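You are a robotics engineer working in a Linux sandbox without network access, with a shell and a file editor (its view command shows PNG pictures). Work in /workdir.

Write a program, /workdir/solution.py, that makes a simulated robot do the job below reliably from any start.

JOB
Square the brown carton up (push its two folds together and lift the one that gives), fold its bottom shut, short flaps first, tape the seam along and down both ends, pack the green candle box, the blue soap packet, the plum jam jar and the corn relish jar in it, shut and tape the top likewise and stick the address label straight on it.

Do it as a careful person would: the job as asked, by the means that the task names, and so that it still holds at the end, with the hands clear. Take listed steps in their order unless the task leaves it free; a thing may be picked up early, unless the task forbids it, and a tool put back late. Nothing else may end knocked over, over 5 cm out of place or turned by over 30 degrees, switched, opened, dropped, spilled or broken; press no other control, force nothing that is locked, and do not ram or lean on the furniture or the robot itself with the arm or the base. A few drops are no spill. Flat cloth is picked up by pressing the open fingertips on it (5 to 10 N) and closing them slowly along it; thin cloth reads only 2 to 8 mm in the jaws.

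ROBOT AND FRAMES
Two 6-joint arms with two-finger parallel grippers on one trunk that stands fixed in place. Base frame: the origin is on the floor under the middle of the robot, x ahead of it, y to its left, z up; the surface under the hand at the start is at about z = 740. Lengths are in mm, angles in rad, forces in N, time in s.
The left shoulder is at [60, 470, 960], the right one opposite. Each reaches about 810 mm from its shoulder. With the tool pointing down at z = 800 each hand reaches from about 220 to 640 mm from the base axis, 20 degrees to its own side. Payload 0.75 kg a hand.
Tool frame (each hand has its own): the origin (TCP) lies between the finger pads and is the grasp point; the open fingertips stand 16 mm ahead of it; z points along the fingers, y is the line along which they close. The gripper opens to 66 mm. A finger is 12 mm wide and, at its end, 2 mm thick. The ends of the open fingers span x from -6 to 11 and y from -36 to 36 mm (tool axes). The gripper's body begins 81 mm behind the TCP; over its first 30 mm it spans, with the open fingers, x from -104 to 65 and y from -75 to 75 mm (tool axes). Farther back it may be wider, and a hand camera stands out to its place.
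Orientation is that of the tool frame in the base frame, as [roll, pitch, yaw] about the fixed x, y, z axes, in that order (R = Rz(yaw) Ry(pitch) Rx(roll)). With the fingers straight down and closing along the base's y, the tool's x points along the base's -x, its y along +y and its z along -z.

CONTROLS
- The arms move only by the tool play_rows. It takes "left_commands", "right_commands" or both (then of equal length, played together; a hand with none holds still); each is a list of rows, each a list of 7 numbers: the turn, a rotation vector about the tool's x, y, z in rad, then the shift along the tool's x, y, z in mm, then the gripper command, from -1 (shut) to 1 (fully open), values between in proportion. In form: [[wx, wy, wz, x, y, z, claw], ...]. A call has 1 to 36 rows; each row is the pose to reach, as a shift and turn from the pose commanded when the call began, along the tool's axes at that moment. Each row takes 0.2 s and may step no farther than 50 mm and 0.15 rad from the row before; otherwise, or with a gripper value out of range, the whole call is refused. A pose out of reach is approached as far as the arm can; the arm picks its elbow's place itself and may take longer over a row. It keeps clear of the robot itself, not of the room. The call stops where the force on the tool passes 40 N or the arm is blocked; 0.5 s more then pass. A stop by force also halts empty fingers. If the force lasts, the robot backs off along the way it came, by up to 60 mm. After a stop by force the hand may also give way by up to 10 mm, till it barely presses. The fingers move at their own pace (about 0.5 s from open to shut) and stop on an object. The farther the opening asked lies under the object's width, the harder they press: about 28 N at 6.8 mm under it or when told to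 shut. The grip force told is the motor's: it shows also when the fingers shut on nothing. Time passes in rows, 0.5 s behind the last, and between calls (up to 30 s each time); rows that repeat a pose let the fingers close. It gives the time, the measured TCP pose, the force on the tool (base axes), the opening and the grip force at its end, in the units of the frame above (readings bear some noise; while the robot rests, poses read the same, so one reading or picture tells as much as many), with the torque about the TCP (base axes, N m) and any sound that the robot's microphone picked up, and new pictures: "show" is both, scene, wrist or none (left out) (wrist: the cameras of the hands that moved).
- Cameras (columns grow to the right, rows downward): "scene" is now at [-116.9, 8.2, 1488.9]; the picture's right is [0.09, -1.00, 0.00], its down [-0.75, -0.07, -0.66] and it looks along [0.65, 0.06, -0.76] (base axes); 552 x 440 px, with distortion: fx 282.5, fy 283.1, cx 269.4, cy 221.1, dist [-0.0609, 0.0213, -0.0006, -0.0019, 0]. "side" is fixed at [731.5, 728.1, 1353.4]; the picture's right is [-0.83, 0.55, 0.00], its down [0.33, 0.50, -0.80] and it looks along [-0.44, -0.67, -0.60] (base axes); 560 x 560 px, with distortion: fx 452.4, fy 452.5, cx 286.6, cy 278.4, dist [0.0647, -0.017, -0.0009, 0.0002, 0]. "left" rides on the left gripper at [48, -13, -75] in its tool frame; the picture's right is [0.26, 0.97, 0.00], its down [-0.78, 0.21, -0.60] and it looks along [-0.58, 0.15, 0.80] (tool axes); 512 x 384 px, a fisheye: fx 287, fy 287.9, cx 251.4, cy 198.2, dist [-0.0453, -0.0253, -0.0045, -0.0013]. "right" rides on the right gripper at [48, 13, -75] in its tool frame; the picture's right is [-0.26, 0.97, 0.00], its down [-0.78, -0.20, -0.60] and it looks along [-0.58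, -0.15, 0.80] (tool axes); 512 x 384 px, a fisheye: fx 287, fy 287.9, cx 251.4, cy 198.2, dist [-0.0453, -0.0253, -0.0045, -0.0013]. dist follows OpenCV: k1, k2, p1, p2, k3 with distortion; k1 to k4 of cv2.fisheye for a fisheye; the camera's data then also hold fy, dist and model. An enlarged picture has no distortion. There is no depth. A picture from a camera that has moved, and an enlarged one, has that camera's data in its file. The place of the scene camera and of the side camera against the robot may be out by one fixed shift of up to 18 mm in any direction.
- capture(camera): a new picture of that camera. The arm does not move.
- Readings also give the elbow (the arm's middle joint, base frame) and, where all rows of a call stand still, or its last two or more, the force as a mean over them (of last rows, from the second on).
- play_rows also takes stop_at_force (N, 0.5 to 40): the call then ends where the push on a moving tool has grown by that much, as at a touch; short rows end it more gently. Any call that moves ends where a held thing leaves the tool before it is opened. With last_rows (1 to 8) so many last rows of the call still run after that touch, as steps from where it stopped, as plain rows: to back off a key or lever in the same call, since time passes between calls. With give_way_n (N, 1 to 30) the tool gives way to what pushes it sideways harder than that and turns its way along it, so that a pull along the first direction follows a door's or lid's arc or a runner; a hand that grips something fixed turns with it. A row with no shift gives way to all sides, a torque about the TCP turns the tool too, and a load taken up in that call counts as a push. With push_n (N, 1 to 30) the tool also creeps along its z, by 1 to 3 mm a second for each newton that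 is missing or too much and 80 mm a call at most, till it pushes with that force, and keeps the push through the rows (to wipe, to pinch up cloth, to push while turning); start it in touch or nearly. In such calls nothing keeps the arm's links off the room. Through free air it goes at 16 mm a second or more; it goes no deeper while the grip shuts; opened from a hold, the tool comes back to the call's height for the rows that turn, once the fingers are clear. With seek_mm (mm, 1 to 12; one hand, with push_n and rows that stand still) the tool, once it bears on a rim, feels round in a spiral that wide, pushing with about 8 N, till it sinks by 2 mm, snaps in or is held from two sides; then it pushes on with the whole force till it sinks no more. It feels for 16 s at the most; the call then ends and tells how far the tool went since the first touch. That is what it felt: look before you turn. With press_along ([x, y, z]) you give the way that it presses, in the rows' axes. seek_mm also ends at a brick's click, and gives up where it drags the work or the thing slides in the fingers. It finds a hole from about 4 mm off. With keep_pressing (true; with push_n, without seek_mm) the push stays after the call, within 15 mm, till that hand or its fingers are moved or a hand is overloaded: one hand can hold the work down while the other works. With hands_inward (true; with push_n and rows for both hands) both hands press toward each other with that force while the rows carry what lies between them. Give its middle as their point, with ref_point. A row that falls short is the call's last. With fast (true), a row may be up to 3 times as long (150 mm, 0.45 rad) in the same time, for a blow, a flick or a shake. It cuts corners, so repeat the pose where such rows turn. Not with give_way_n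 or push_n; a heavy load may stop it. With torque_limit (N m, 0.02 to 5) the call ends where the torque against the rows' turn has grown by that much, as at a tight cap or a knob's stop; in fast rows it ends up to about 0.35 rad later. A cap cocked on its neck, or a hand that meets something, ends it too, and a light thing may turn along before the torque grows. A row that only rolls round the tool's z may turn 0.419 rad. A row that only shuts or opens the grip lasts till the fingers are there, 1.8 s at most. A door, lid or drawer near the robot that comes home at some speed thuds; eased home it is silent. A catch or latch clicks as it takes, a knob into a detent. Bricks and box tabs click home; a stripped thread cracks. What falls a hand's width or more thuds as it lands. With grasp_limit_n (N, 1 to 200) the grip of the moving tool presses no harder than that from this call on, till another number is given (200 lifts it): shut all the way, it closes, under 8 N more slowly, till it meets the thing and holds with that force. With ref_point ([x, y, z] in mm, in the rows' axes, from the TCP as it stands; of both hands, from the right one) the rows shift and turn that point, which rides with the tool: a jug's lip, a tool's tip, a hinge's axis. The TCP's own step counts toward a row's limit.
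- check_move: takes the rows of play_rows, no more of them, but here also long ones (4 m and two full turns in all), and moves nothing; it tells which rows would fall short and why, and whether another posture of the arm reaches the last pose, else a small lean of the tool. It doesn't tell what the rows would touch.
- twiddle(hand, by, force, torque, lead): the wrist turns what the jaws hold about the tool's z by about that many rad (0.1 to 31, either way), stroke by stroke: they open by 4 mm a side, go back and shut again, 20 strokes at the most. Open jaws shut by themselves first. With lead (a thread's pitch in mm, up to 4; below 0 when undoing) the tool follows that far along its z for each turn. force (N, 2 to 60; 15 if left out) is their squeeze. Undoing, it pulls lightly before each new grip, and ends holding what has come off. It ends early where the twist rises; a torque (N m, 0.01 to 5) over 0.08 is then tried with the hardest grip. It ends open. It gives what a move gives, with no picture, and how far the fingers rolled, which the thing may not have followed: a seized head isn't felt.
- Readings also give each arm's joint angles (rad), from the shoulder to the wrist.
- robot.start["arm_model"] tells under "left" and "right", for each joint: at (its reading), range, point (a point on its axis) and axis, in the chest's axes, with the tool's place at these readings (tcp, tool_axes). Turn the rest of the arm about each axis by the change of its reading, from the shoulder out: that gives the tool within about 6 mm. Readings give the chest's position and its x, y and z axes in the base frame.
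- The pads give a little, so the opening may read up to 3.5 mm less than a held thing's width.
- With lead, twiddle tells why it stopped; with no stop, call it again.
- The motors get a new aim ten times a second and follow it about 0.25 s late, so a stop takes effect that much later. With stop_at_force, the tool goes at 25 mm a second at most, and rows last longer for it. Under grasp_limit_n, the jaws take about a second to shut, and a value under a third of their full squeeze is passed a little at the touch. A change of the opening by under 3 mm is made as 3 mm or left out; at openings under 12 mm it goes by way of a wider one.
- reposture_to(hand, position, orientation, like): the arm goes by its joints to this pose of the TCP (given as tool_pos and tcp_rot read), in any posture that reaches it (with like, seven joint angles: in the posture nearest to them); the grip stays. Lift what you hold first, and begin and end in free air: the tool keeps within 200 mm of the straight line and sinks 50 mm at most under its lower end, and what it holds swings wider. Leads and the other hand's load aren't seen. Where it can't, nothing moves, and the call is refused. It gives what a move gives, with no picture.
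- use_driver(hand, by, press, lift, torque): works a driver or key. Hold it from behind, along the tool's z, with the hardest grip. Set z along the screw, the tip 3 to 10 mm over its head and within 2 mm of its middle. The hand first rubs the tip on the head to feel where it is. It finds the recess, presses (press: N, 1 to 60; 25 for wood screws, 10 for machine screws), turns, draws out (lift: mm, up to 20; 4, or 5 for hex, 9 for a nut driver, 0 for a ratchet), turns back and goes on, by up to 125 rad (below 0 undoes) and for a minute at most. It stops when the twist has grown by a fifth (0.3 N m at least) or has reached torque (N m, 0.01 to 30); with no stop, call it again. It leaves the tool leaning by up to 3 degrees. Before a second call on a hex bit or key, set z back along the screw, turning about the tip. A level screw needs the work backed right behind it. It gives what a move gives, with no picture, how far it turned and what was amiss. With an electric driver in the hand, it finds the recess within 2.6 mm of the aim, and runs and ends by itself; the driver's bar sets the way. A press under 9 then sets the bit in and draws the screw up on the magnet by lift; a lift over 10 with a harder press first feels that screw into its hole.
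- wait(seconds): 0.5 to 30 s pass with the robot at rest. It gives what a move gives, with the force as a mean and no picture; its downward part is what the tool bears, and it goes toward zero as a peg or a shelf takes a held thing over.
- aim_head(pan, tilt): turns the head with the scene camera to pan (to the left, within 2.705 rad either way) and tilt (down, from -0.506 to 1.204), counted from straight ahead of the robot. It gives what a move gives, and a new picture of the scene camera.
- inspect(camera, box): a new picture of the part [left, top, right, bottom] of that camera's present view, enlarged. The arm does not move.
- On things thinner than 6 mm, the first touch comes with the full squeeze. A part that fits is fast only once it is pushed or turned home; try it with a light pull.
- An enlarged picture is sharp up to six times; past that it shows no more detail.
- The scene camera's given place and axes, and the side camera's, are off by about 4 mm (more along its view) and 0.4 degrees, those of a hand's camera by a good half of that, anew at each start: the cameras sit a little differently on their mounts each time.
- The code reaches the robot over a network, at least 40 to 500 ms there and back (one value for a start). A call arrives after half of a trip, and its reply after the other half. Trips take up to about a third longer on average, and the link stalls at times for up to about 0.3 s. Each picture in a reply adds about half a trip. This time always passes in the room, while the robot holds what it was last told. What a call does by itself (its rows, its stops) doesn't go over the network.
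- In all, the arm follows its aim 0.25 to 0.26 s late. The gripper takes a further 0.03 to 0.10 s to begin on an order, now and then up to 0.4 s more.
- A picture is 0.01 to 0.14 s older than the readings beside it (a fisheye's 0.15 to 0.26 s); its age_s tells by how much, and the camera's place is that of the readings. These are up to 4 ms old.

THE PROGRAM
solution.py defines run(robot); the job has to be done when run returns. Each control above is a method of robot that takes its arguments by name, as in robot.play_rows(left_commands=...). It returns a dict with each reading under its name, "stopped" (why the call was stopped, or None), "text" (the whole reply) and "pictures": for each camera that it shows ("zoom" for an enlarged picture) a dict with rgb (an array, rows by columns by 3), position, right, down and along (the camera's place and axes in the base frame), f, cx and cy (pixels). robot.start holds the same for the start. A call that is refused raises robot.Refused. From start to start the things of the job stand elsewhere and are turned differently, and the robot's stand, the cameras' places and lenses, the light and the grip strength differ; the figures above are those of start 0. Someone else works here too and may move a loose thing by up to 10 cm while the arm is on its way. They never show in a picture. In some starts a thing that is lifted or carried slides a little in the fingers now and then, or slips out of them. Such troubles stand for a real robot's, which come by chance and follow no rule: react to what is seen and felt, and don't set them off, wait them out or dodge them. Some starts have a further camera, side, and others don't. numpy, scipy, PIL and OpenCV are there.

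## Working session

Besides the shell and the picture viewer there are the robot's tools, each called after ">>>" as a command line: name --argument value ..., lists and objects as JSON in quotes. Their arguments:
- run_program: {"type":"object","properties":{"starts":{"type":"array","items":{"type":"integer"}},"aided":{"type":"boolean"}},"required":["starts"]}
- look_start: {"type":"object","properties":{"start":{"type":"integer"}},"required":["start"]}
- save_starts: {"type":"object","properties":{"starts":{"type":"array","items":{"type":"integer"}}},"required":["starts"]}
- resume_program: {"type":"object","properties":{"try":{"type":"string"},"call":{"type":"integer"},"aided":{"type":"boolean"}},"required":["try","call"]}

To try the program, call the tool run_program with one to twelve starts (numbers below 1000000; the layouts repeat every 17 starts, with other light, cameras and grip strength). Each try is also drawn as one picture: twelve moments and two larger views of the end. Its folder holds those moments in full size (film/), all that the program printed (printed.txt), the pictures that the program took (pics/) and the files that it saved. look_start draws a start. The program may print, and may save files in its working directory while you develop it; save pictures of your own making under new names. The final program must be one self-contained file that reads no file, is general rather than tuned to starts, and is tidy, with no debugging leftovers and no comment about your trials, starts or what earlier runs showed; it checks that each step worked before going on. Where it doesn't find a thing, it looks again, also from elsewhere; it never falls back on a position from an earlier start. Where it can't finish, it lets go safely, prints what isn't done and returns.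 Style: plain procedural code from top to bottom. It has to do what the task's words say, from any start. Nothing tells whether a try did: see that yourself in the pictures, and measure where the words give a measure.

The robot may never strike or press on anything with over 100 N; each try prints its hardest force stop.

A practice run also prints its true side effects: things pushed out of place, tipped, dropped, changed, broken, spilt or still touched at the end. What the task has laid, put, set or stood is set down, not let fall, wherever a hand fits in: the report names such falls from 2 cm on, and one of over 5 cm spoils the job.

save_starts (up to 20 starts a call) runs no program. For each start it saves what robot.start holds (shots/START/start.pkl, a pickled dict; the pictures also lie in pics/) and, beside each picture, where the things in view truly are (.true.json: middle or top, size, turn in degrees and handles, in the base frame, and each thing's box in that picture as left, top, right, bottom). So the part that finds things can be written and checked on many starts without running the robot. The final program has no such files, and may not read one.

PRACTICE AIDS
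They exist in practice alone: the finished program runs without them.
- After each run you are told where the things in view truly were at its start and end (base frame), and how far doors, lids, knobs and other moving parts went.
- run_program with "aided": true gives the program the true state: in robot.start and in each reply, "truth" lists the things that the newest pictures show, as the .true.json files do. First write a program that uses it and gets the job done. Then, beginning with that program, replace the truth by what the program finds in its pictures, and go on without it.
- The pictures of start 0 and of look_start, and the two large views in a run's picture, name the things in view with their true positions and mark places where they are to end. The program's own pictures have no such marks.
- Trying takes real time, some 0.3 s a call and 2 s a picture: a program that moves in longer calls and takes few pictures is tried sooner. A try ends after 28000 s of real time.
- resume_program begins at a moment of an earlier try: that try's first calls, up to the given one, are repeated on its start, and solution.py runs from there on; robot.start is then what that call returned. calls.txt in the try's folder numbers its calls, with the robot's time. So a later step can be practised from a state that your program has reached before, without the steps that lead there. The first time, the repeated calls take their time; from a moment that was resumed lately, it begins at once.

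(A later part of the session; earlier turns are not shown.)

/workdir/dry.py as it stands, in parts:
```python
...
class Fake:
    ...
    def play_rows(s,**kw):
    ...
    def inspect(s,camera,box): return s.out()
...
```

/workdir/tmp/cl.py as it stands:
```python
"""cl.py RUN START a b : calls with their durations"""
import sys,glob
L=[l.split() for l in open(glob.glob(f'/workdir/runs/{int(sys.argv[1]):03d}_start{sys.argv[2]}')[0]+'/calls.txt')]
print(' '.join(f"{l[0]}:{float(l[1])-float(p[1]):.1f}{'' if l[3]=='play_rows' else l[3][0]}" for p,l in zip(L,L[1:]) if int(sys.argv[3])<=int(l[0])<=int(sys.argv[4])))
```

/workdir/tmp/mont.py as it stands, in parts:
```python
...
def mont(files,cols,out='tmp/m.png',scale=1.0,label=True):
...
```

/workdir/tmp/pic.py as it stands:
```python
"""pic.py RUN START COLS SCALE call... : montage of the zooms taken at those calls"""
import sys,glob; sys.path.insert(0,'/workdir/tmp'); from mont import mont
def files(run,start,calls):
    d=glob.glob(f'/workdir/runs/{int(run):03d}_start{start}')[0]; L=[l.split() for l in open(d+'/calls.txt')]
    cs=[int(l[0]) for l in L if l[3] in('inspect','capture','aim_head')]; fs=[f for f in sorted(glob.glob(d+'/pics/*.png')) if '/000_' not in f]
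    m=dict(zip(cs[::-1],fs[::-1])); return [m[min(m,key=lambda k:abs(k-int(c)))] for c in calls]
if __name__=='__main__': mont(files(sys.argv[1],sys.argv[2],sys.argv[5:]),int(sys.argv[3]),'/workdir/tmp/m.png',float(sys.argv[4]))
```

View /workdir/tmp/m.png

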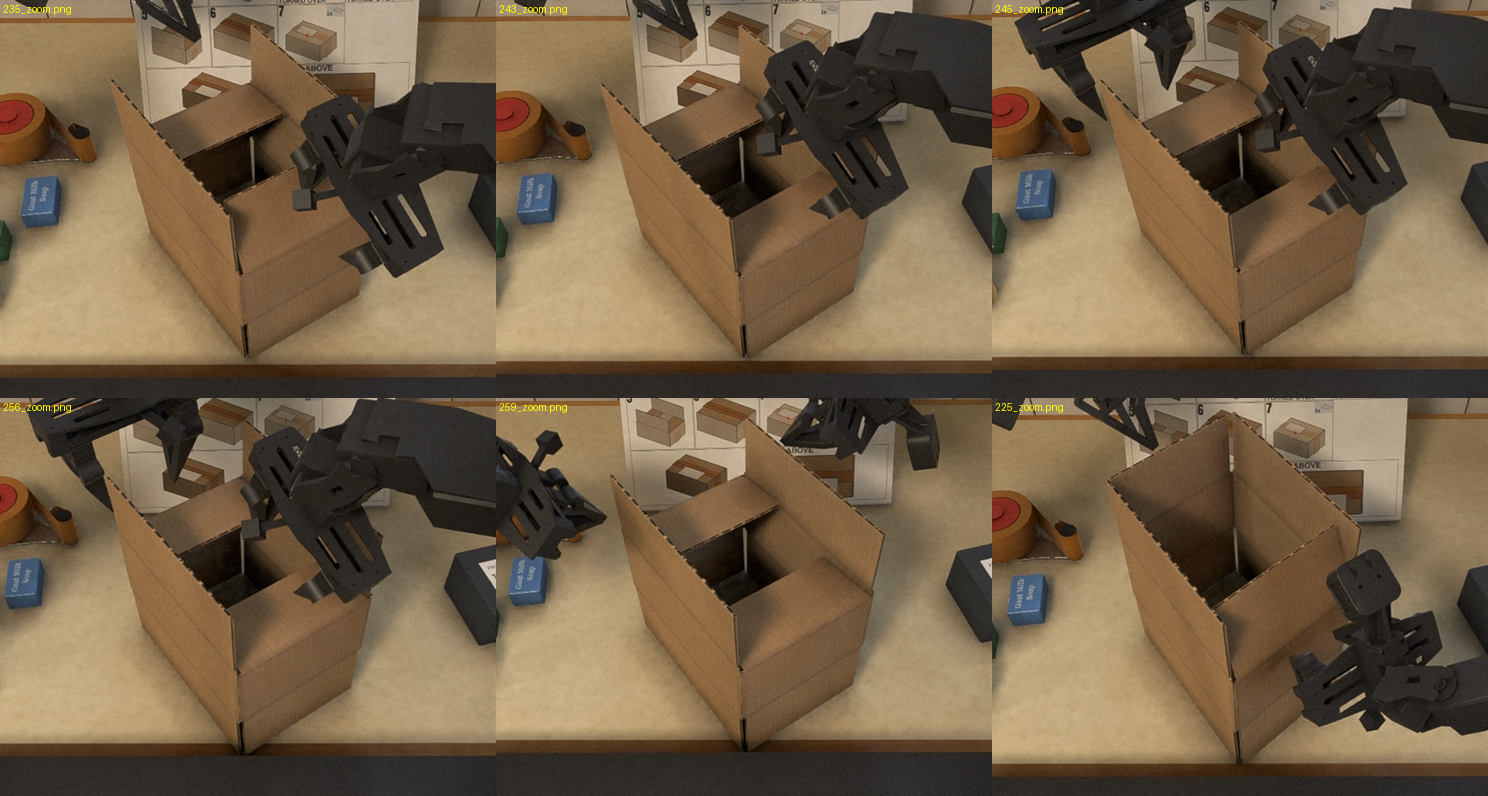

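>>> resume_program --try "124_start170" --call 225 --aided true

```text
start 170: the program ran to its end; ended at 453 s after 3 calls; force stops 0; side effects: farm carton is still touched; farm carton back bottom is still touched; farm carton front bottom is still touched; picture: runs/125_start170/film.png
truly, at the start (base frame, mm): brown carton middle [330.0, 102.0, 742.0], turned -85.0 degrees; green candle box middle [404.0, 404.0, 760.0], turned -83.0 degrees; brown carton inside top [286.0, 98.0, 828.0], turned -85.0 degrees; blue soap packet middle [418.0, 279.0, 755.0], turned 7.0 degrees; plum jam jar middle [293.0, 464.0, 773.0], turned -162.0 degrees; corn relish jar middle [319.0, 370.0, 773.0], turned -106.0 degrees; address label middle [419.0, -360.0, 815.0], turned -74.0 degrees; brown carton front bottom flap middle [237.0, 94.0, 742.0], turned to 0.0 degrees (shut 90.0, open 0.0); brown carton left bottom flap middle [237.0, 129.0, 749.0], turned to 0.0 degrees (shut 90.0, open 0.0); brown carton back bottom flap middle [252.0, -75.0, 752.0], turned to 0.0 degrees (shut 90.0, open 0.0); brown carton back wall middle [345.0, -67.0, 752.0], turned to 178.0 degrees (shut 90.0, open 0.0); brown carton left wall middle [327.0, 137.0, 749.0], turned to 2.0 degrees (shut 90.0, open 0.0); brown carton front top flap middle [423.0, 111.0, 742.0], turned to 0.0 degrees (shut 90.0, open 0.0); brown carton left top flap middle [416.0, 146.0, 749.0], turned to 0.0 degrees (shut 90.0, open 0.0); brown carton back top flap middle [439.0, -58.0, 752.0], turned to 0.0 degrees (shut 90.0, open 0.0); red tape gun middle [596.0, 426.0, 769.0], turned -77.0 degrees
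truly, at the end (base frame, mm): brown carton middle [353.0, 25.0, 893.0], turned -132.0 degrees; green candle box middle [404.0, 404.0, 760.0], turned -83.0 degrees; blue soap packet middle [481.0, 324.0, 755.0], turned 7.0 degrees; plum jam jar middle [293.0, 464.0, 773.0], turned -162.0 degrees; corn relish jar middle [319.0, 370.0, 773.0], turned -106.0 degrees; address label middle [419.0, -360.0, 815.0], turned -74.0 degrees; brown carton back bottom flap middle [469.0, -83.0, 968.0], turned to 30.4 degrees (shut 90.0, open 0.0); brown carton left bottom flap middle [472.0, 23.0, 934.0], turned to 82.1 degrees (shut 90.0, open 0.0); brown carton front bottom flap middle [363.0, 23.0, 986.0], turned to 0.7 degrees (shut 90.0, open 0.0); brown carton left wall middle [497.0, 54.0, 879.0], turned to 87.8 degrees (shut 90.0, open 0.0); brown carton back wall middle [476.0, -97.0, 879.0], turned to 92.2 degrees (shut 90.0, open 0.0); brown carton right bottom flap middle [366.0, -96.0, 929.0], turned to 99.5 degrees (shut 90.0, open 0.0); brown carton front top flap middle [343.0, 27.0, 799.0], turned to -1.4 degrees (shut 90.0, open 0.0); brown carton left top flap middle [487.0, 55.0, 790.0], turned to 1.4 degrees (shut 90.0, open 0.0); brown carton back top flap middle [460.0, -88.0, 787.0], turned to 13.6 degrees (shut 90.0, open 0.0); brown carton right wall middle [333.0, -126.0, 892.0], turned to 87.8 degrees (shut 90.0, open 0.0)
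truly, parts that move: brown carton front bottom flap turns from 90 (shut) to 0 (open) degrees: 0 at the start, -2.6 to 0.7 on the way, 0.7 at the end; brown carton left bottom flap turns from 90 (shut) to 0 (open) degrees: 0 at the start, 0 to 149.4 on the way, 82.1 at the end; brown carton back bottom flap turns from 90 (shut) to 0 (open) degrees: 0 at the start, -13.8 to 30.7 on the way, 30.4 at the end; brown carton back wall turns from 90 (shut) to 0 (open) degrees: 178 at the start, 45 to 178 on the way, 92.2 at the end; brown carton left wall turns from 90 (shut) to 0 (open) degrees: 2 at the start, 2 to 135 on the way, 87.8 at the end; brown carton front top flap turns from 90 (shut) to 0 (open) degrees: 0 at the start, -3.1 to 3.4 on the way, -1.4 at the end; brown carton left top flap turns from 90 (shut) to 0 (open) degrees: 0 at the start, 0 to 1.4 on the way, 1.4 at the end; brown carton back top flap turns from 90 (shut) to 0 (open) degrees: 0 at the start, -0.3 to 14 on the way, 13.6 at the end
time: 450.9
left_tool_pos: [401.7, 98.2, 943.6]
left_tcp_rot: [-3.117, -0.655, -0.995]
left_contact_force: [0.1, 0.1, -0.6]
left_wrist_torque: [-0.05, -0.06, 0.01]
left_finger_gap: 0.0
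left_finger_force: 23.9
left_joint angles: [0.787, 0.204, 0.0, 1.85, 0.236, 0.449, 2.763]
left_elbow: [144.0, 386.0, 1242.0]
right_tool_pos: [507.1, -30.0, 986.8]
right_tcp_rot: [3.023, -0.789, 1.258]
right_contact_force: [-1.0, -2.0, 1.2]
right_wrist_torque: [0.34, -0.18, -0.05]
right_finger_gap: 0.0
right_finger_force: 24.1
right_joint angles: [0.688, 0.518, 0.0, 1.269, 0.478, 0.656, 2.344]
right_elbow: [214.9, -343.1, 1190.9]
left joints allow a turn about the tool's z of: [5.76, -0.175]
right joints allow 
brown carton None [354.0, 27.0, 893.0] 95 -133.0
brown carton back bottom flap 30.5 [468.0, -83.0, 968.0] None None
brown carton left bottom flap 82.1 [473.0, 23.0, 934.0] None None
brown carton front bottom flap 0.7 [364.0, 25.0, 986.0] None None
brown carton right bottom flap 99.5 [366.0, -94.0, 929.0] None None
```

>>> resume_program --try "124_start170" --call 196 --aided true

```text
start 170: the program ran to its end; ended at 383 s after 3 calls; force stops 0; side effects: farm carton left is still touched; farm carton left bottom is still touched; picture: runs/126_start170/film.png
truly, at the start (base frame, mm): brown carton middle [330.0, 102.0, 742.0], turned -85.0 degrees; green candle box middle [404.0, 404.0, 760.0], turned -83.0 degrees; brown carton inside top [286.0, 98.0, 828.0], turned -85.0 degrees; blue soap packet middle [418.0, 279.0, 755.0], turned 7.0 degrees; plum jam jar middle [293.0, 464.0, 773.0], turned -162.0 degrees; corn relish jar middle [319.0, 370.0, 773.0], turned -106.0 degrees; address label middle [419.0, -360.0, 815.0], turned -74.0 degrees; brown carton front bottom flap middle [237.0, 94.0, 742.0], turned to 0.0 degrees (shut 90.0, open 0.0); brown carton left bottom flap middle [237.0, 129.0, 749.0], turned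 to 0.0 degrees (shut 90.0, open 0.0); brown carton back bottom flap middle [252.0, -75.0, 752.0], turned to 0.0 degrees (shut 90.0, open 0.0); brown carton back wall middle [345.0, -67.0, 752.0], turned to 178.0 degrees (shut 90.0, open 0.0); brown carton left wall middle [327.0, 137.0, 749.0], turned to 2.0 degrees (shut 90.0, open 0.0); brown carton front top flap middle [423.0, 111.0, 742.0], turned to 0.0 degrees (shut 90.0, open 0.0); brown carton left top flap middle [416.0, 146.0, 749.0], turned to 0.0 degrees (shut 90.0, open 0.0); brown carton back top flap middle [439.0, -58.0, 752.0], turned to 0.0 degrees (shut 90.0, open 0.0); red tape gun middle [596.0, 426.0, 769.0], turned -77.0 degrees
truly, at the end (base frame, mm): brown carton middle [342.0, 102.0, 876.0], turned -144.0 degrees; green candle box middle [404.0, 404.0, 760.0], turned -83.0 degrees; brown carton inside top [393.0, 31.0, 921.0], turned -144.0 degrees; blue soap packet middle [481.0, 324.0, 755.0], turned 7.0 degrees; plum jam jar middle [293.0, 464.0, 773.0], turned -162.0 degrees; corn relish jar middle [319.0, 370.0, 773.0], turned -106.0 degrees; address label middle [419.0, -360.0, 815.0], turned -74.0 degrees; brown carton left bottom flap middle [469.0, 88.0, 886.0], turned to 149.8 degrees (shut 90.0, open 0.0); brown carton left wall middle [487.0, 99.0, 876.0], turned to 86.2 degrees (shut 90.0, open 0.0); brown carton right wall middle [290.0, -43.0, 876.0], turned to 86.2 degrees (shut 90.0, open 0.0); brown carton right bottom flap middle [304.0, -34.0, 963.0], turned to 22.6 degrees (shut 90.0, open 0.0); brown carton right top flap middle [289.0, -43.0, 787.0], turned to -0.5 degrees (shut 90.0, open 0.0); brown carton left top flap middle [487.0, 99.0, 787.0], turned to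 1.1 degrees (shut 90.0, open 0.0); brown carton front bottom flap middle [342.0, 103.0, 970.0], turned to -1.4 degrees (shut 90.0, open 0.0); brown carton back wall middle [435.0, -45.0, 876.0], turned to 93.8 degrees (shut 90.0, open 0.0); brown carton back bottom flap middle [435.0, -46.0, 970.0], turned to -1.4 degrees (shut 90.0, open 0.0)
truly, parts that move: brown carton front bottom flap turns from 90 (shut) to 0 (open) degrees: 0 at the start, -2.6 to 0.2 on the way, -1.4 at the end; brown carton left bottom flap turns from 90 (shut) to 0 (open) degrees: 0 at the start, 0 to 149.8 on the way, 149.8 at the end; brown carton back bottom flap turns from 90 (shut) to 0 (open) degrees: 0 at the start, -13.8 to 0 on the way, -1.4 at the end; brown carton back wall turns from 90 (shut) to 0 (open) degrees: 178 at the start, 45 to 178 on the way, 93.8 at the end; brown carton left wall turns from 90 (shut) to 0 (open) degrees: 2 at the start, 2 to 135 on the way, 86.2 at the end; brown carton front top flap turns from 90 (shut) to 0 (open) degrees: 0 at the start, -3.1 to 3.4 on the way, 2.8 at the end; brown carton left top flap turns from 90 (shut) to 0 (open) degrees: 0 at the start, 0 to 1.1 on the way, 1.1 at the end; brown carton back top flap turns from 90 (shut) to 0 (open) degrees: 0 at the start, -0.3 to 3.9 on the way, -0.3 at the end
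time: 381.4
left_tool_pos: [486.6, 100.7, 916.4]
left_tcp_rot: [2.758, -0.363, -1.011]
left_contact_force: [6.2, -5.2, 1.2]
left_wrist_torque: [0.03, 0.01, 0.05]
left_finger_gap: 13.2
left_finger_force: 8.9
left_joint angles: [0.541, 0.695, 0.0, 1.089, 0.532, 1.262, 2.461]
left_elbow: [264.0, 347.0, 1152.0]
right_tool_pos: [275.2, -54.8, 919.7]
right_tcp_rot: [3.124, 0.977, -2.524]
right_contact_force: [-1.7, -2.1, 0.0]
right_wrist_torque: [0.01, -0.06, -0.02]
right_finger_gap: 56.2
right_finger_force: 0.1
right_joint angles: [1.318, 0.188, 0.0, 2.168, -1.686, 0.552, 2.14]
right_elbow: [88.9, -359.1, 1242.9]
left joints allow a turn about the tool's z of: [5.411, -0.524]
chest position: [-0.
brown carton None [342.0, 102.0, 876.0] 90 -144.0
brown carton left bottom flap 149.6 [469.0, 88.0, 886.0] None None
brown carton right bottom flap 22.6 [304.0, -34.0, 963.0] None None
brown carton front bottom flap -1.4 [342.0, 103.0, 970.0] None None
brown carton back bottom flap -1.4 [435.0, -46.0, 970.0] None None
```

```bash
cd /workdir && python3 -c "
import sys,glob; sys.path.insert(0,'tmp'); from mont import mont
fs=sorted(glob.glob('runs/126_start170/pics/*.png'))[-3:]; print(fs); mont(fs,3,'tmp/m.png',1.0)"; grep -h "creased" runs/11[4-9]*/log.txt runs/121*/log.txt | sed 's/  */ /g' | awk 'NR%2==1' | cut -c1-130 | head -40; grep -h -A3 "===== fold_long_flaps" runs/1[01]*/log.txt | grep -o "lbf=[0-9]*" | sort | uniq -c | tr '\n' ' ';  grep -h -A3 "===== fold_long_flaps" runs/1[01]*/log.txt | grep -o "rbf=[0-9]*" | sort | uniq -c | tr '\n' ' '
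```

```text
['runs/126_start170/pics/234_zoom.png', 'runs/126_start170/pics/235_left.png', 'runs/126_start170/pics/236_right.png']
[142 253.7] creased l: e=[3.3 4.8 1.5] F=[ 5. -2. -0.] gap=9/16N r: e=[1.3 0.4 0.7] F=[-2. -5. 1.] gap=56/0N
[163 305.9] creased l: e=[2.8 2.5 3.3] F=[ 4. -0. -2.] gap=10/9N r: e=[ 1.3 -1.2 -1.4] F=[-2. -4. 1.] gap=56/0N
[169 307.9] creased l: e=[2.9 3.5 0.8] F=[ 6. -4. -1.] gap=9/10N r: e=[-0.3 2.7 1. ] F=[-2. -5. 1.] gap=56/0N
[175 339.8] creased l: e=[ 4.9 -0.1 8.3] F=[ 7. -3. 1.] gap=10/12N r: e=[0.7 2. 1.2] F=[-2. -4. 1.] gap=56/0N
[143 299.7] creased l: e=[2.4 3.2 1.6] F=[ 3. -3. -2.] gap=9/9N r: e=[ 0. -0.5 -0.1] F=[-1. -4. 1.] gap=56/0N
[181 348.5] creased l: e=[3.5 2. 5.8] F=[ 7. -3. -2.] gap=9/10N r: e=[-0.2 0.8 -0.9] F=[-2. -3. 0.] gap=56/0N
[156 298.3] creased l: e=[0.2 1.5 4.3] F=[ 6. -2. 1.] gap=9/8N r: e=[ 0.1 -0.6 1.2] F=[-2. -3. 1.] gap=56/0N
[179 351.4] creased l: e=[4.7 3. 4. ] F=[6. 0. 0.] gap=11/8N r: e=[ 1.4 -0.5 -0.3] F=[-3. -5. 1.] gap=56/0N
[247 435.4] creased l: e=[2.5 0.9 5.1] F=[10. -2. -1.] gap=11/16N r: e=[ 0. -0.3 3.3] F=[-5. -5. 1.] gap=56/0N
[163 280.2] creased l: e=[2. 2.8 3.2] F=[ 5. -3. -0.] gap=9/8N r: e=[-0.3 0. -0.6] F=[-2. -5. 2.] gap=56/0N
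[184 290.1] creased l: e=[-0.7 1.5 3.4] F=[ 8. -6. 0.] gap=9/8N r: e=[ 0.5 -1.4 -1.4] F=[ 0. -4. 1.] gap=56/0N
[367 632.8] creased l: e=[1.7 2.6 6. ] F=[ 7. -3. -0.] gap=13/8N r: e=[0.9 1.6 2.4] F=[-3. -5. 2.] gap=56/0N
[148 259.6] creased l: e=[5. 5.2 5.4] F=[ 4. -2. -2.] gap=9/11N r: e=[-0.6 0.2 -3.3] F=[-3. -6. 2.] gap=56/0N
[169 308.5] creased l: e=[ 3.3 -0.1 7.6] F=[ 8. -4. 1.] gap=13/8N r: e=[-0.8 1.3 0.7] F=[-2. -4. 1.] gap=56/0N
[167 331.4] creased l: e=[ 1.9 5.8 -2. ] F=[ 9. -4. -1.] gap=9/15N r: e=[ 0.3 -1.7 -4.8] F=[-4. -4. 1.] gap=56/0N
[175 303.2] creased l: e=[3.8 1.4 3.7] F=[ 5. -3. -2.] gap=9/12N r: e=[ 0.9 -0.3 -0.2] F=[-2. -3. 1.] gap=56/0N
[150 260.8] creased l: e=[4.1 4.9 2.4] F=[ 8. -3. -1.] gap=9/12N r: e=[-0.2 0.6 -2. ] F=[-2. -4. 1.] gap=56/0N
[179 328.4] creased l: e=[1.1 4.4 3.6] F=[ 7. -3. -0.] gap=10/9N r: e=[ 1.3 -0.4 0.3] F=[-2. -5. 1.] gap=56/0N
[175 353.5] creased l: e=[ 2.2 1. -1. ] F=[ 5. -2. -2.] gap=9/27N r: e=[0.9 0.5 1. ] F=[-3. -4. 1.] gap=56/0N
[167 283.6] creased l: e=[2.9 4.9 4.1] F=[ 7. -2. 1.] gap=9/11N r: e=[ 3. 3.2 -0.3] F=[-1. -4. 0.] gap=56/0N
[176 354.9] creased l: e=[2.2 6.5 2.1] F=[ 7. -1. -2.] gap=8/28N r: e=[2.6 2.4 0. ] F=[-3. -4. 2.] gap=56/0N
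[180 346.7] creased l: e=[3.8 2.6 4.4] F=[ 5. -2. 0.] gap=9/8N r: e=[ 0.9 -0.6 -0.2] F=[-2. -3. -0.] gap=56/0N
[179 353.2] creased l: e=[9.9 1.9 6.4] F=[11. -2. -1.] gap=7/24N r: e=[ 1.7 -0.4 -2.5] F=[-3. -1. 0.] gap=56/0N
      1 lbf=87       6 lbf=88      11 lbf=89      18 lbf=90      17 lbf=91      18 lbf=92       9 lbf=93       6 lbf=94       4 lbf=95       4 lbf=96       1 lbf=97       2 lbf=98       1 lbf=99       1 rbf=100       4 rbf=90       4 rbf=91      27 rbf=92      26 rbf=93      22 rbf=94       4 rbf=95       6 rbf=96       3 rbf=97       1 rbf=98 
```

View /workdir/tmp/m.png

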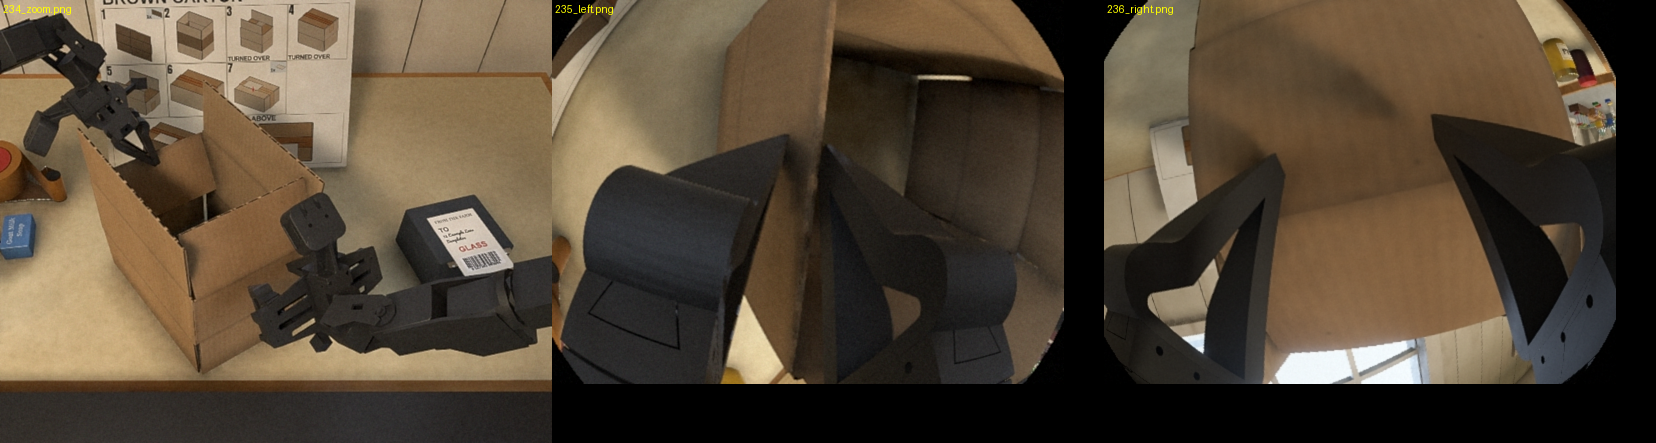

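```bash
cd /workdir; python3 - <<'EOF'
import glob,re,numpy as np
rows=[];top=[]
for f in sorted(glob.glob('/workdir/runs/1[012]*/log.txt')+glob.glob('/workdir/runs/09*/log.txt')):
    L=open(f).read().split('\n'); c=[i for i,l in enumerate(L) if 'creased' in l]
    if len(c)>=2:
        g=re.findall(r'gap=(\d+)/(\d+)N',L[c[0]])[0]; g2=re.findall(r'gap=(\d+)/(\d+)N',L[c[1]])[1]
        for l in L[c[1]:c[1]+4]:
            m=re.search(r'lbf=(\d+).*rbf=(\d+)',l)
            if m: rows.append([*map(int,g),int(m[1]),*map(int,g2),int(m[2])]); break
    c=[i for i,l in enumerate(L) if 'short flaps' in l]
    if c:
        ms=[re.search(r'ltf=(\d+)',l) for l in L[c[0]:c[0]+8] if 'look' in l]
        if ms and ms[0]: top.append(int(ms[0][1]))
R=np.array(rows); print(len(R))
for a in (0,3):
    for g in sorted(set(R[:,a])): r=R[R[:,a]==g]; print('gap',g,len(r),'force',r[:,a+1].min(),r[:,a+1].max(),'rest',r[:,a+2].min(),np.median(r[:,a+2]),r[:,a+2].max())
    print('corr force',np.corrcoef(R[:,a+1],R[:,a+2])[0,1])
print('top',np.unique(top,return_counts=True))
EOF
```

```text
  File "<stdin>", line 6, in <module>
IndexError: list index out of range
```

```bash
cd /workdir && cat > tmp/cr.py <<'EOF'
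import glob,re,sys,numpy as np
rows=[];top=[]
for f in sorted(sum([glob.glob(f'/workdir/runs/{r}_*/log.txt') for r in sys.argv[1:]],[])):
    L=open(f).read().split('\n'); c=[i for i,l in enumerate(L) if '] creased' in l]
    if len(c)>=2:
        try: g=re.findall(r'gap=(\d+)/(\d+)N',L[c[0]])[0]; g2=re.findall(r'gap=(\d+)/(\d+)N',L[c[1]])[1]
        except IndexError: continue
        for l in L[c[1]:c[1]+4]:
            m=re.search(r'lbf=(\d+).*rbf=(\d+)',l)
            if m: rows.append([*map(int,g),int(m[1]),*map(int,g2),int(m[2])]); break
    c=[i for i,l in enumerate(L) if '] short flaps' in l]
    if c:
        ms=[re.search(r'ltf=(\d+)',l) for l in L[c[0]:c[0]+8] if 'look' in l]
        if ms and ms[0]: top.append(int(ms[0][1]))
R=np.array(rows); print(len(R))
for a in (0,3) if len(R) else ():
    for g in sorted(set(R[:,a])): r=R[R[:,a]==g]; print('gap',g,len(r),'force',r[:,a+1].min(),r[:,a+1].max(),'rest',r[:,a+2].min(),np.median(r[:,a+2]),r[:,a+2].max())
    print('corr force',np.corrcoef(R[:,a+1],R[:,a+2])[0,1])
print('top',np.unique(top,return_counts=True))
EOF
python3 tmp/cr.py '1[012]?'
```

```text
68
gap 7 1 force 24 24 rest 97 97.0 97
gap 8 9 force 8 28 rest 90 92.0 98
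gap 9 37 force 6 27 rest 89 91.0 99
gap 10 9 force 8 12 rest 88 90.0 92
gap 11 4 force 8 16 rest 88 89.5 94
gap 12 2 force 7 8 rest 89 90.0 91
gap 13 4 force 8 9 rest 87 88.0 94
gap 14 2 force 8 10 rest 88 91.5 95
corr force 0.337651289952966
gap 8 11 force 9 28 rest 93 95.0 100
gap 9 32 force 7 26 rest 92 94.0 99
gap 10 21 force 8 17 rest 92 94.0 95
gap 13 2 force 7 7 rest 94 95.0 96
gap 14 2 force 8 9 rest 90 91.5 93
corr force 0.23269682328762248
top (array([86, 87, 88, 89, 90, 92]), array([ 4,  2, 16, 18,  7,  2]))
```

```bash
cd /workdir && cat > solution.py <<'EOF'
def run(robot):
    def see(tag, r0):
        r = robot.inspect(camera='scene', box=[180, 120, 400, 300])
        print(tag, r0['left_finger_gap'], r0['left_finger_force'], r0['left_tool_pos'], r0['stopped'], [(t['name'][12:], t.get('now'), t.get('tilt')) for t in r.get('truth', []) if 'left bottom' in t['name']], [t['centre'] for t in r['truth'] if t['name'] == 'brown carton'])
    for w in (4, 0):
        see(w, robot.play_rows(left_commands=[[0, 0, 0, 0, 0, 0, w / 33 - 1]] * 2))
    see(30, robot.play_rows(left_commands=[[0, 0, 0, 0, 0, 0, 0]] * 2))
EOF
```

```text
(no output)
```

>>> resume_program --try "124_start170" --call 196 --aided true

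```text
start 170: the program ran to its end; ended at 388 s after 6 calls; force stops 0; side effects: farm carton left bottom is still touched; picture: runs/127_start170/film.png
truly, at the start (base frame, mm): brown carton middle [330.0, 102.0, 742.0], turned -85.0 degrees; green candle box middle [404.0, 404.0, 760.0], turned -83.0 degrees; brown carton inside top [286.0, 98.0, 828.0], turned -85.0 degrees; blue soap packet middle [418.0, 279.0, 755.0], turned 7.0 degrees; plum jam jar middle [293.0, 464.0, 773.0], turned -162.0 degrees; corn relish jar middle [319.0, 370.0, 773.0], turned -106.0 degrees; address label middle [419.0, -360.0, 815.0], turned -74.0 degrees; brown carton front bottom flap middle [237.0, 94.0, 742.0], turned to 0.0 degrees (shut 90.0, open 0.0); brown carton left bottom flap middle [237.0, 129.0, 749.0], turned to 0.0 degrees (shut 90.0, open 0.0); brown carton back bottom flap middle [252.0, -75.0, 752.0], turned to 0.0 degrees (shut 90.0, open 0.0); brown carton back wall middle [345.0, -67.0, 752.0], turned to 178.0 degrees (shut 90.0, open 0.0); brown carton left wall middle [327.0, 137.0, 749.0], turned to 2.0 degrees (shut 90.0, open 0.0); brown carton front top flap middle [423.0, 111.0, 742.0], turned to 0.0 degrees (shut 90.0, open 0.0); brown carton left top flap middle [416.0, 146.0, 749.0], turned to 0.0 degrees (shut 90.0, open 0.0); brown carton back top flap middle [439.0, -58.0, 752.0], turned to 0.0 degrees (shut 90.0, open 0.0); red tape gun middle [596.0, 426.0, 769.0], turned -77.0 degrees
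truly, at the end (base frame, mm): brown carton middle [343.0, 105.0, 876.0], turned -145.0 degrees; green candle box middle [404.0, 404.0, 760.0], turned -83.0 degrees; brown carton inside top [392.0, 33.0, 921.0], turned -145.0 degrees; blue soap packet middle [481.0, 324.0, 755.0], turned 7.0 degrees; plum jam jar middle [293.0, 464.0, 773.0], turned -162.0 degrees; corn relish jar middle [319.0, 370.0, 773.0], turned -106.0 degrees; address label middle [419.0, -360.0, 815.0], turned -74.0 degrees; brown carton left wall middle [489.0, 100.0, 876.0], turned to 87.0 degrees (shut 90.0, open 0.0); brown carton left bottom flap middle [461.0, 83.0, 895.0], turned to 131.3 degrees (shut 90.0, open 0.0); brown carton right wall middle [289.0, -38.0, 876.0], turned to 87.0 degrees (shut 90.0, open 0.0); brown carton right bottom flap middle [303.0, -30.0, 963.0], turned to 22.6 degrees (shut 90.0, open 0.0); brown carton left top flap middle [488.0, 100.0, 787.0], turned to 1.0 degrees (shut 90.0, open 0.0); brown carton right top flap middle [288.0, -38.0, 787.0], turned to -0.5 degrees (shut 90.0, open 0.0); brown carton front bottom flap middle [342.0, 106.0, 970.0], turned to -1.4 degrees (shut 90.0, open 0.0); brown carton back wall middle [435.0, -43.0, 876.0], turned to 93.0 degrees (shut 90.0, open 0.0); brown carton back bottom flap middle [435.0, -44.0, 970.0], turned to -1.4 degrees (shut 90.0, open 0.0)
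truly, parts that move: brown carton front bottom flap turns from 90 (shut) to 0 (open) degrees: 0 at the start, -1.4 to 0 on the way, -1.4 at the end; brown carton left bottom flap turns from 90 (shut) to 0 (open) degrees: 0 at the start, 0 to 166.5 on the way, 131.3 at the end; brown carton back bottom flap turns from 90 (shut) to 0 (open) degrees: 0 at the start, -1.4 to 0 on the way, -1.4 at the end; brown carton back wall turns from 90 (shut) to 0 (open) degrees: 178 at the start, 93 to 178 on the way, 93 at the end; brown carton left wall turns from 90 (shut) to 0 (open) degrees: 2 at the start, 2 to 87 on the way, 87 at the end; brown carton front top flap turns from 90 (shut) to 0 (open) degrees: 0 at the start, 0 to 0 on the way, 0 at the end; brown carton left top flap turns from 90 (shut) to 0 (open) degrees: 0 at the start, 0 to 1.1 on the way, 1 at the end; brown carton back top flap turns from 90 (shut) to 0 (open) degrees: 0 at the start, 0 to 0 on the way, 0 at the end
4 7.9 18.7 [488.9, 104.1, 915.4] None [(' left bottom flap', 166.2, None)] [[346.0, 105.0, 882.0]]
0 7.8 18.7 [489.0, 104.1, 915.4] None [(' left bottom flap', 166.5, None)] [[346.0, 106.0, 882.0]]
30 32.6 0.5 [488.9, 104.4, 915.6] None [(' left bottom flap', 131.3, None)] [[343.0, 105.0, 876.0]]
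```

```bash
cd /workdir && python3 tmp/cl.py 124 166 60 135; python3 tmp/pic.py 124 166 6 0.48 $(awk '($4=="inspect"||$4=="capture") && $1>62 && $1<135 {print $1}' runs/124_start166/calls.txt | head -24); sed -n 1,135p work1.py
```

```text
60:6.1 61:2.1 62:2.4 63:2.2 64:1.3 65:1.4 66:2.1 67:1.7 68:2.5 69:2.1 70:1.9 71:2.2 72:0.9 73:0.9 74:1.5 75:1.3 76:1.5 77:1.6 78:3.7 79:0.2i 80:1.0i 81:0.4i 82:4.5 83:1.2w 84:0.2c 85:1.1 86:0.8 87:0.9 88:0.9 89:1.7 90:1.7 91:6.5 92:1.5 93:1.5 94:5.8 95:4.6 96:0.2i 97:1.1 98:1.1 99:1.1 100:0.9 101:1.4 102:0.9 103:0.8 104:0.9 105:0.9 106:0.8 107:0.9 108:1.0 109:1.0 110:1.1 111:1.0 112:1.1 113:1.1 114:0.9 115:0.9 116:0.8 117:1.1 118:0.9 119:0.9 120:0.8 121:0.9 122:0.9 123:1.0 124:1.7 125:1.5 126:1.7 127:2.2 128:1.6 129:1.3 130:1.5 131:2.9 132:1.4 133:4.3 134:0.8 135:1.6


# ------------------------------------------------- squaring and standing up

STATION_YAW = 35.0


def left_fold(wall, share):
    """Where the left fold is; once the carton is half open, it comes that share of the way to the right one."""
    box = WORLD['box']
    come = share * SHORT * np.diff(np.interp([box['wall'], wall], [48, 88], [0, 1]))[0]
    return box['middle'] + ((LONG + SHORT * cosd(box['wall'])) / 2 - come) * box['u']


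def left_fold_keys(walls, share, swing, tilt, offset):
    """The edge of the shut left fingertips is at the left fold, which stays on the table."""
    u, n = box_axes()
    keys = []
    for wall in walls:
        point = left_fold(wall, share) + u + offset * n + np.interp(wall, [40, 52, 88], [5, 8.5, 11]) * Z
        R = turn(u, -tilt) @ turn(Z, swing) @ leaning(-u, max(19, wall - 56))
        keys.append((point - R @ [11, 0, 16], R, 0))
    return keys


def right_fold_keys(walls, share, offset, flip):
    """The outer right fingertip sits in the groove of the right fold and leads it along its arc.

    From square on, the inner fingertip presses on top and the outer one lies behind the wall.
    """
    u, n = box_axes()

    def key(wall, radius, inward, up, lean, opening, finger):
        along = inward - LONG - 1 - radius * cosd(wall)
        point = left_fold(wall, share) + along * u + offset * n + (4.5 + radius * sind(wall) + up) * Z
        return tips_at(point, axes(u * sind(lean) - Z * cosd(lean), flip * u), opening, finger * flip)

    keys = []
    for wall in walls:
        if wall <= 88:
            keys.append(key(wall, SHORT - np.interp(wall, [30, 80], [0, 6]), 0, 0,
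                            np.interp(wall, [20, 60], [15, 12]), 54, -1))
        elif wall == 89:
            keys.append(key(88, SHORT, 45, -3, 0, 44, 1))
        elif wall == 91:
            keys.append(key(88, SHORT, 57, -3, 25, OPEN, 1))
        else:
            keys.append(key(wall, SHORT, 55 - 28 * np.tan(np.radians(wall - 90)), -3, 25, OPEN, 1))
    return keys


def fold_path(hand, walls, way):
    """From above the table beside the fold, then along its arc."""
    keys = (left_fold_keys if hand == 'left' else right_fold_keys)(np.maximum(walls, WORLD['box']['wall']), *way)
    out = 12 * SIDE[hand] * box_axes()[0]
    return [shifted(keys[0], out + 50 * Z), shifted(keys[0], out + 8 * Z), *keys,
            shifted(keys[-1], out + 10 * Z), shifted(keys[-1], 2 * out + 45 * Z)]


def fold_ways():
    """How each hand is best turned to its fold, and how the two share the way."""
    def best(hand, ways, walls):
        return ways[choose(hand, [fold_path(hand, walls, way) for way in ways])[0]]

    walls = [2, 8, 30, 60, 88, 91, 128]
    offset = best('right', [(0.4, offset, flip) for offset in (0, 20, -20, 35) for flip in (1, -1)], walls)[1]
    left = best('left', [(share, swing, tilt, across) for swing in (0, -20, 20) for tilt in (0, 20, 35)
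                         for share in (0.8, 0.4, 0) for across in (0, 35, -25) if abs(across - offset) < 50],
                [2, 30, 55, 70, 88])
    return {'left': left, 'right': best('right', [(left[0], offset, flip) for flip in (1, -1)], walls)}


def press_folds(force):
    for hand in HANDS:
        ARM[hand]['force'] = -force * SIDE[hand] * WORLD['box']['u']


def span():
    return np.linalg.norm(pose('left')[0] - pose('right')[0])


def leave_folds():
    u = WORLD['box']['u']
    ease(*HANDS)
    play({h: [shifted(aim(h), 14 * SIDE[h] * u + up * Z) for up in (4, 50)] for h in HANDS}, step=12)
    look_at_carton()


def free_carton():
    """Two fingertips slide the flat carton out from under the robot's stand and away from the feeder."""
    def options():
        keys = [tips_at(WORLD['box']['middle'] - a * u + 10 * Z, leaning(heading(yaw), 0, flip), 50)
                for a in (70, 110, 30) for yaw in (50, 90, 10) for flip in (-1, 1)]
        return [[shifted(k, 50 * Z), shifted(k, 9 * Z), k, shifted(k, way), shifted(k, way + 50 * Z)] for k in keys]

    for _ in range(4):
        u, n = box_axes()
        ahead = 205 - WORLD['box']['middle'][0] + (LONG + SHORT) / 2 * abs(u[0]) + (HIGH / 2 + FLAP) * abs(n[0])
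        low = [shifted(key, -10 * Z) for key in fold_path('right', [2, 8, 30], fold_ways()['right'])]
        aside = 18 - room_along('right', low, 'feeder')
        if max(ahead, aside) < 10:
            return
        way = (ahead > 0) * (ahead + 10) * X + (aside > 0) * (aside + 20) * u
        log('   option: drag', way)
        keys = approach({'right': options}, look_at_carton)['right']
        move('right', keys[1], step=20)
        feel({'right': -Z}, 30)
        bear('right', 11)
        nudge('right', way, step=7)
        note('dragged')
        ease('right')
        move('right', keys[-1])
        set_box(middle=WORLD['box']['middle'] + way)
        look_at_carton()


def lift_fold(ways, walls, height):
    """The left fingertips stand on the table; the right one pushes the carton against them and lifts.

    If the carton opens, this returns each hand's keys for the angles in walls, put right by what was felt.
    """
    keys = approach({h: lambda h=h: [fold_path(h, walls[h], ways[h])] for h in HANDS}, look_at_carton)
    u = WORLD['box']['u']
    play({h: k[1:2] for h, k in keys.items()}, step=20)
    if not feel({h: -Z for h in HANDS}, 39):
        raise Trouble('the hands do not feel the table')
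    level = pose('right')[0][2] + height
    log('touch', *[(pose(h)[0] - keys[h][2][0])[2].round(1) for h in HANDS])
    if (pose('right')[0] - keys['right'][2][0])[2] > -1:
        WORLD['blocks']['feeder'][1][:] += 10
        raise Trouble('the right hand has met something above the table')
    for along in (0, 7, 7):
        nudge('right', along * u + np.clip(level - pose('right')[0][2], -2, 2 if along else height) * Z, step=5)
    if not feel({'right': u}, 36):
        return None
```

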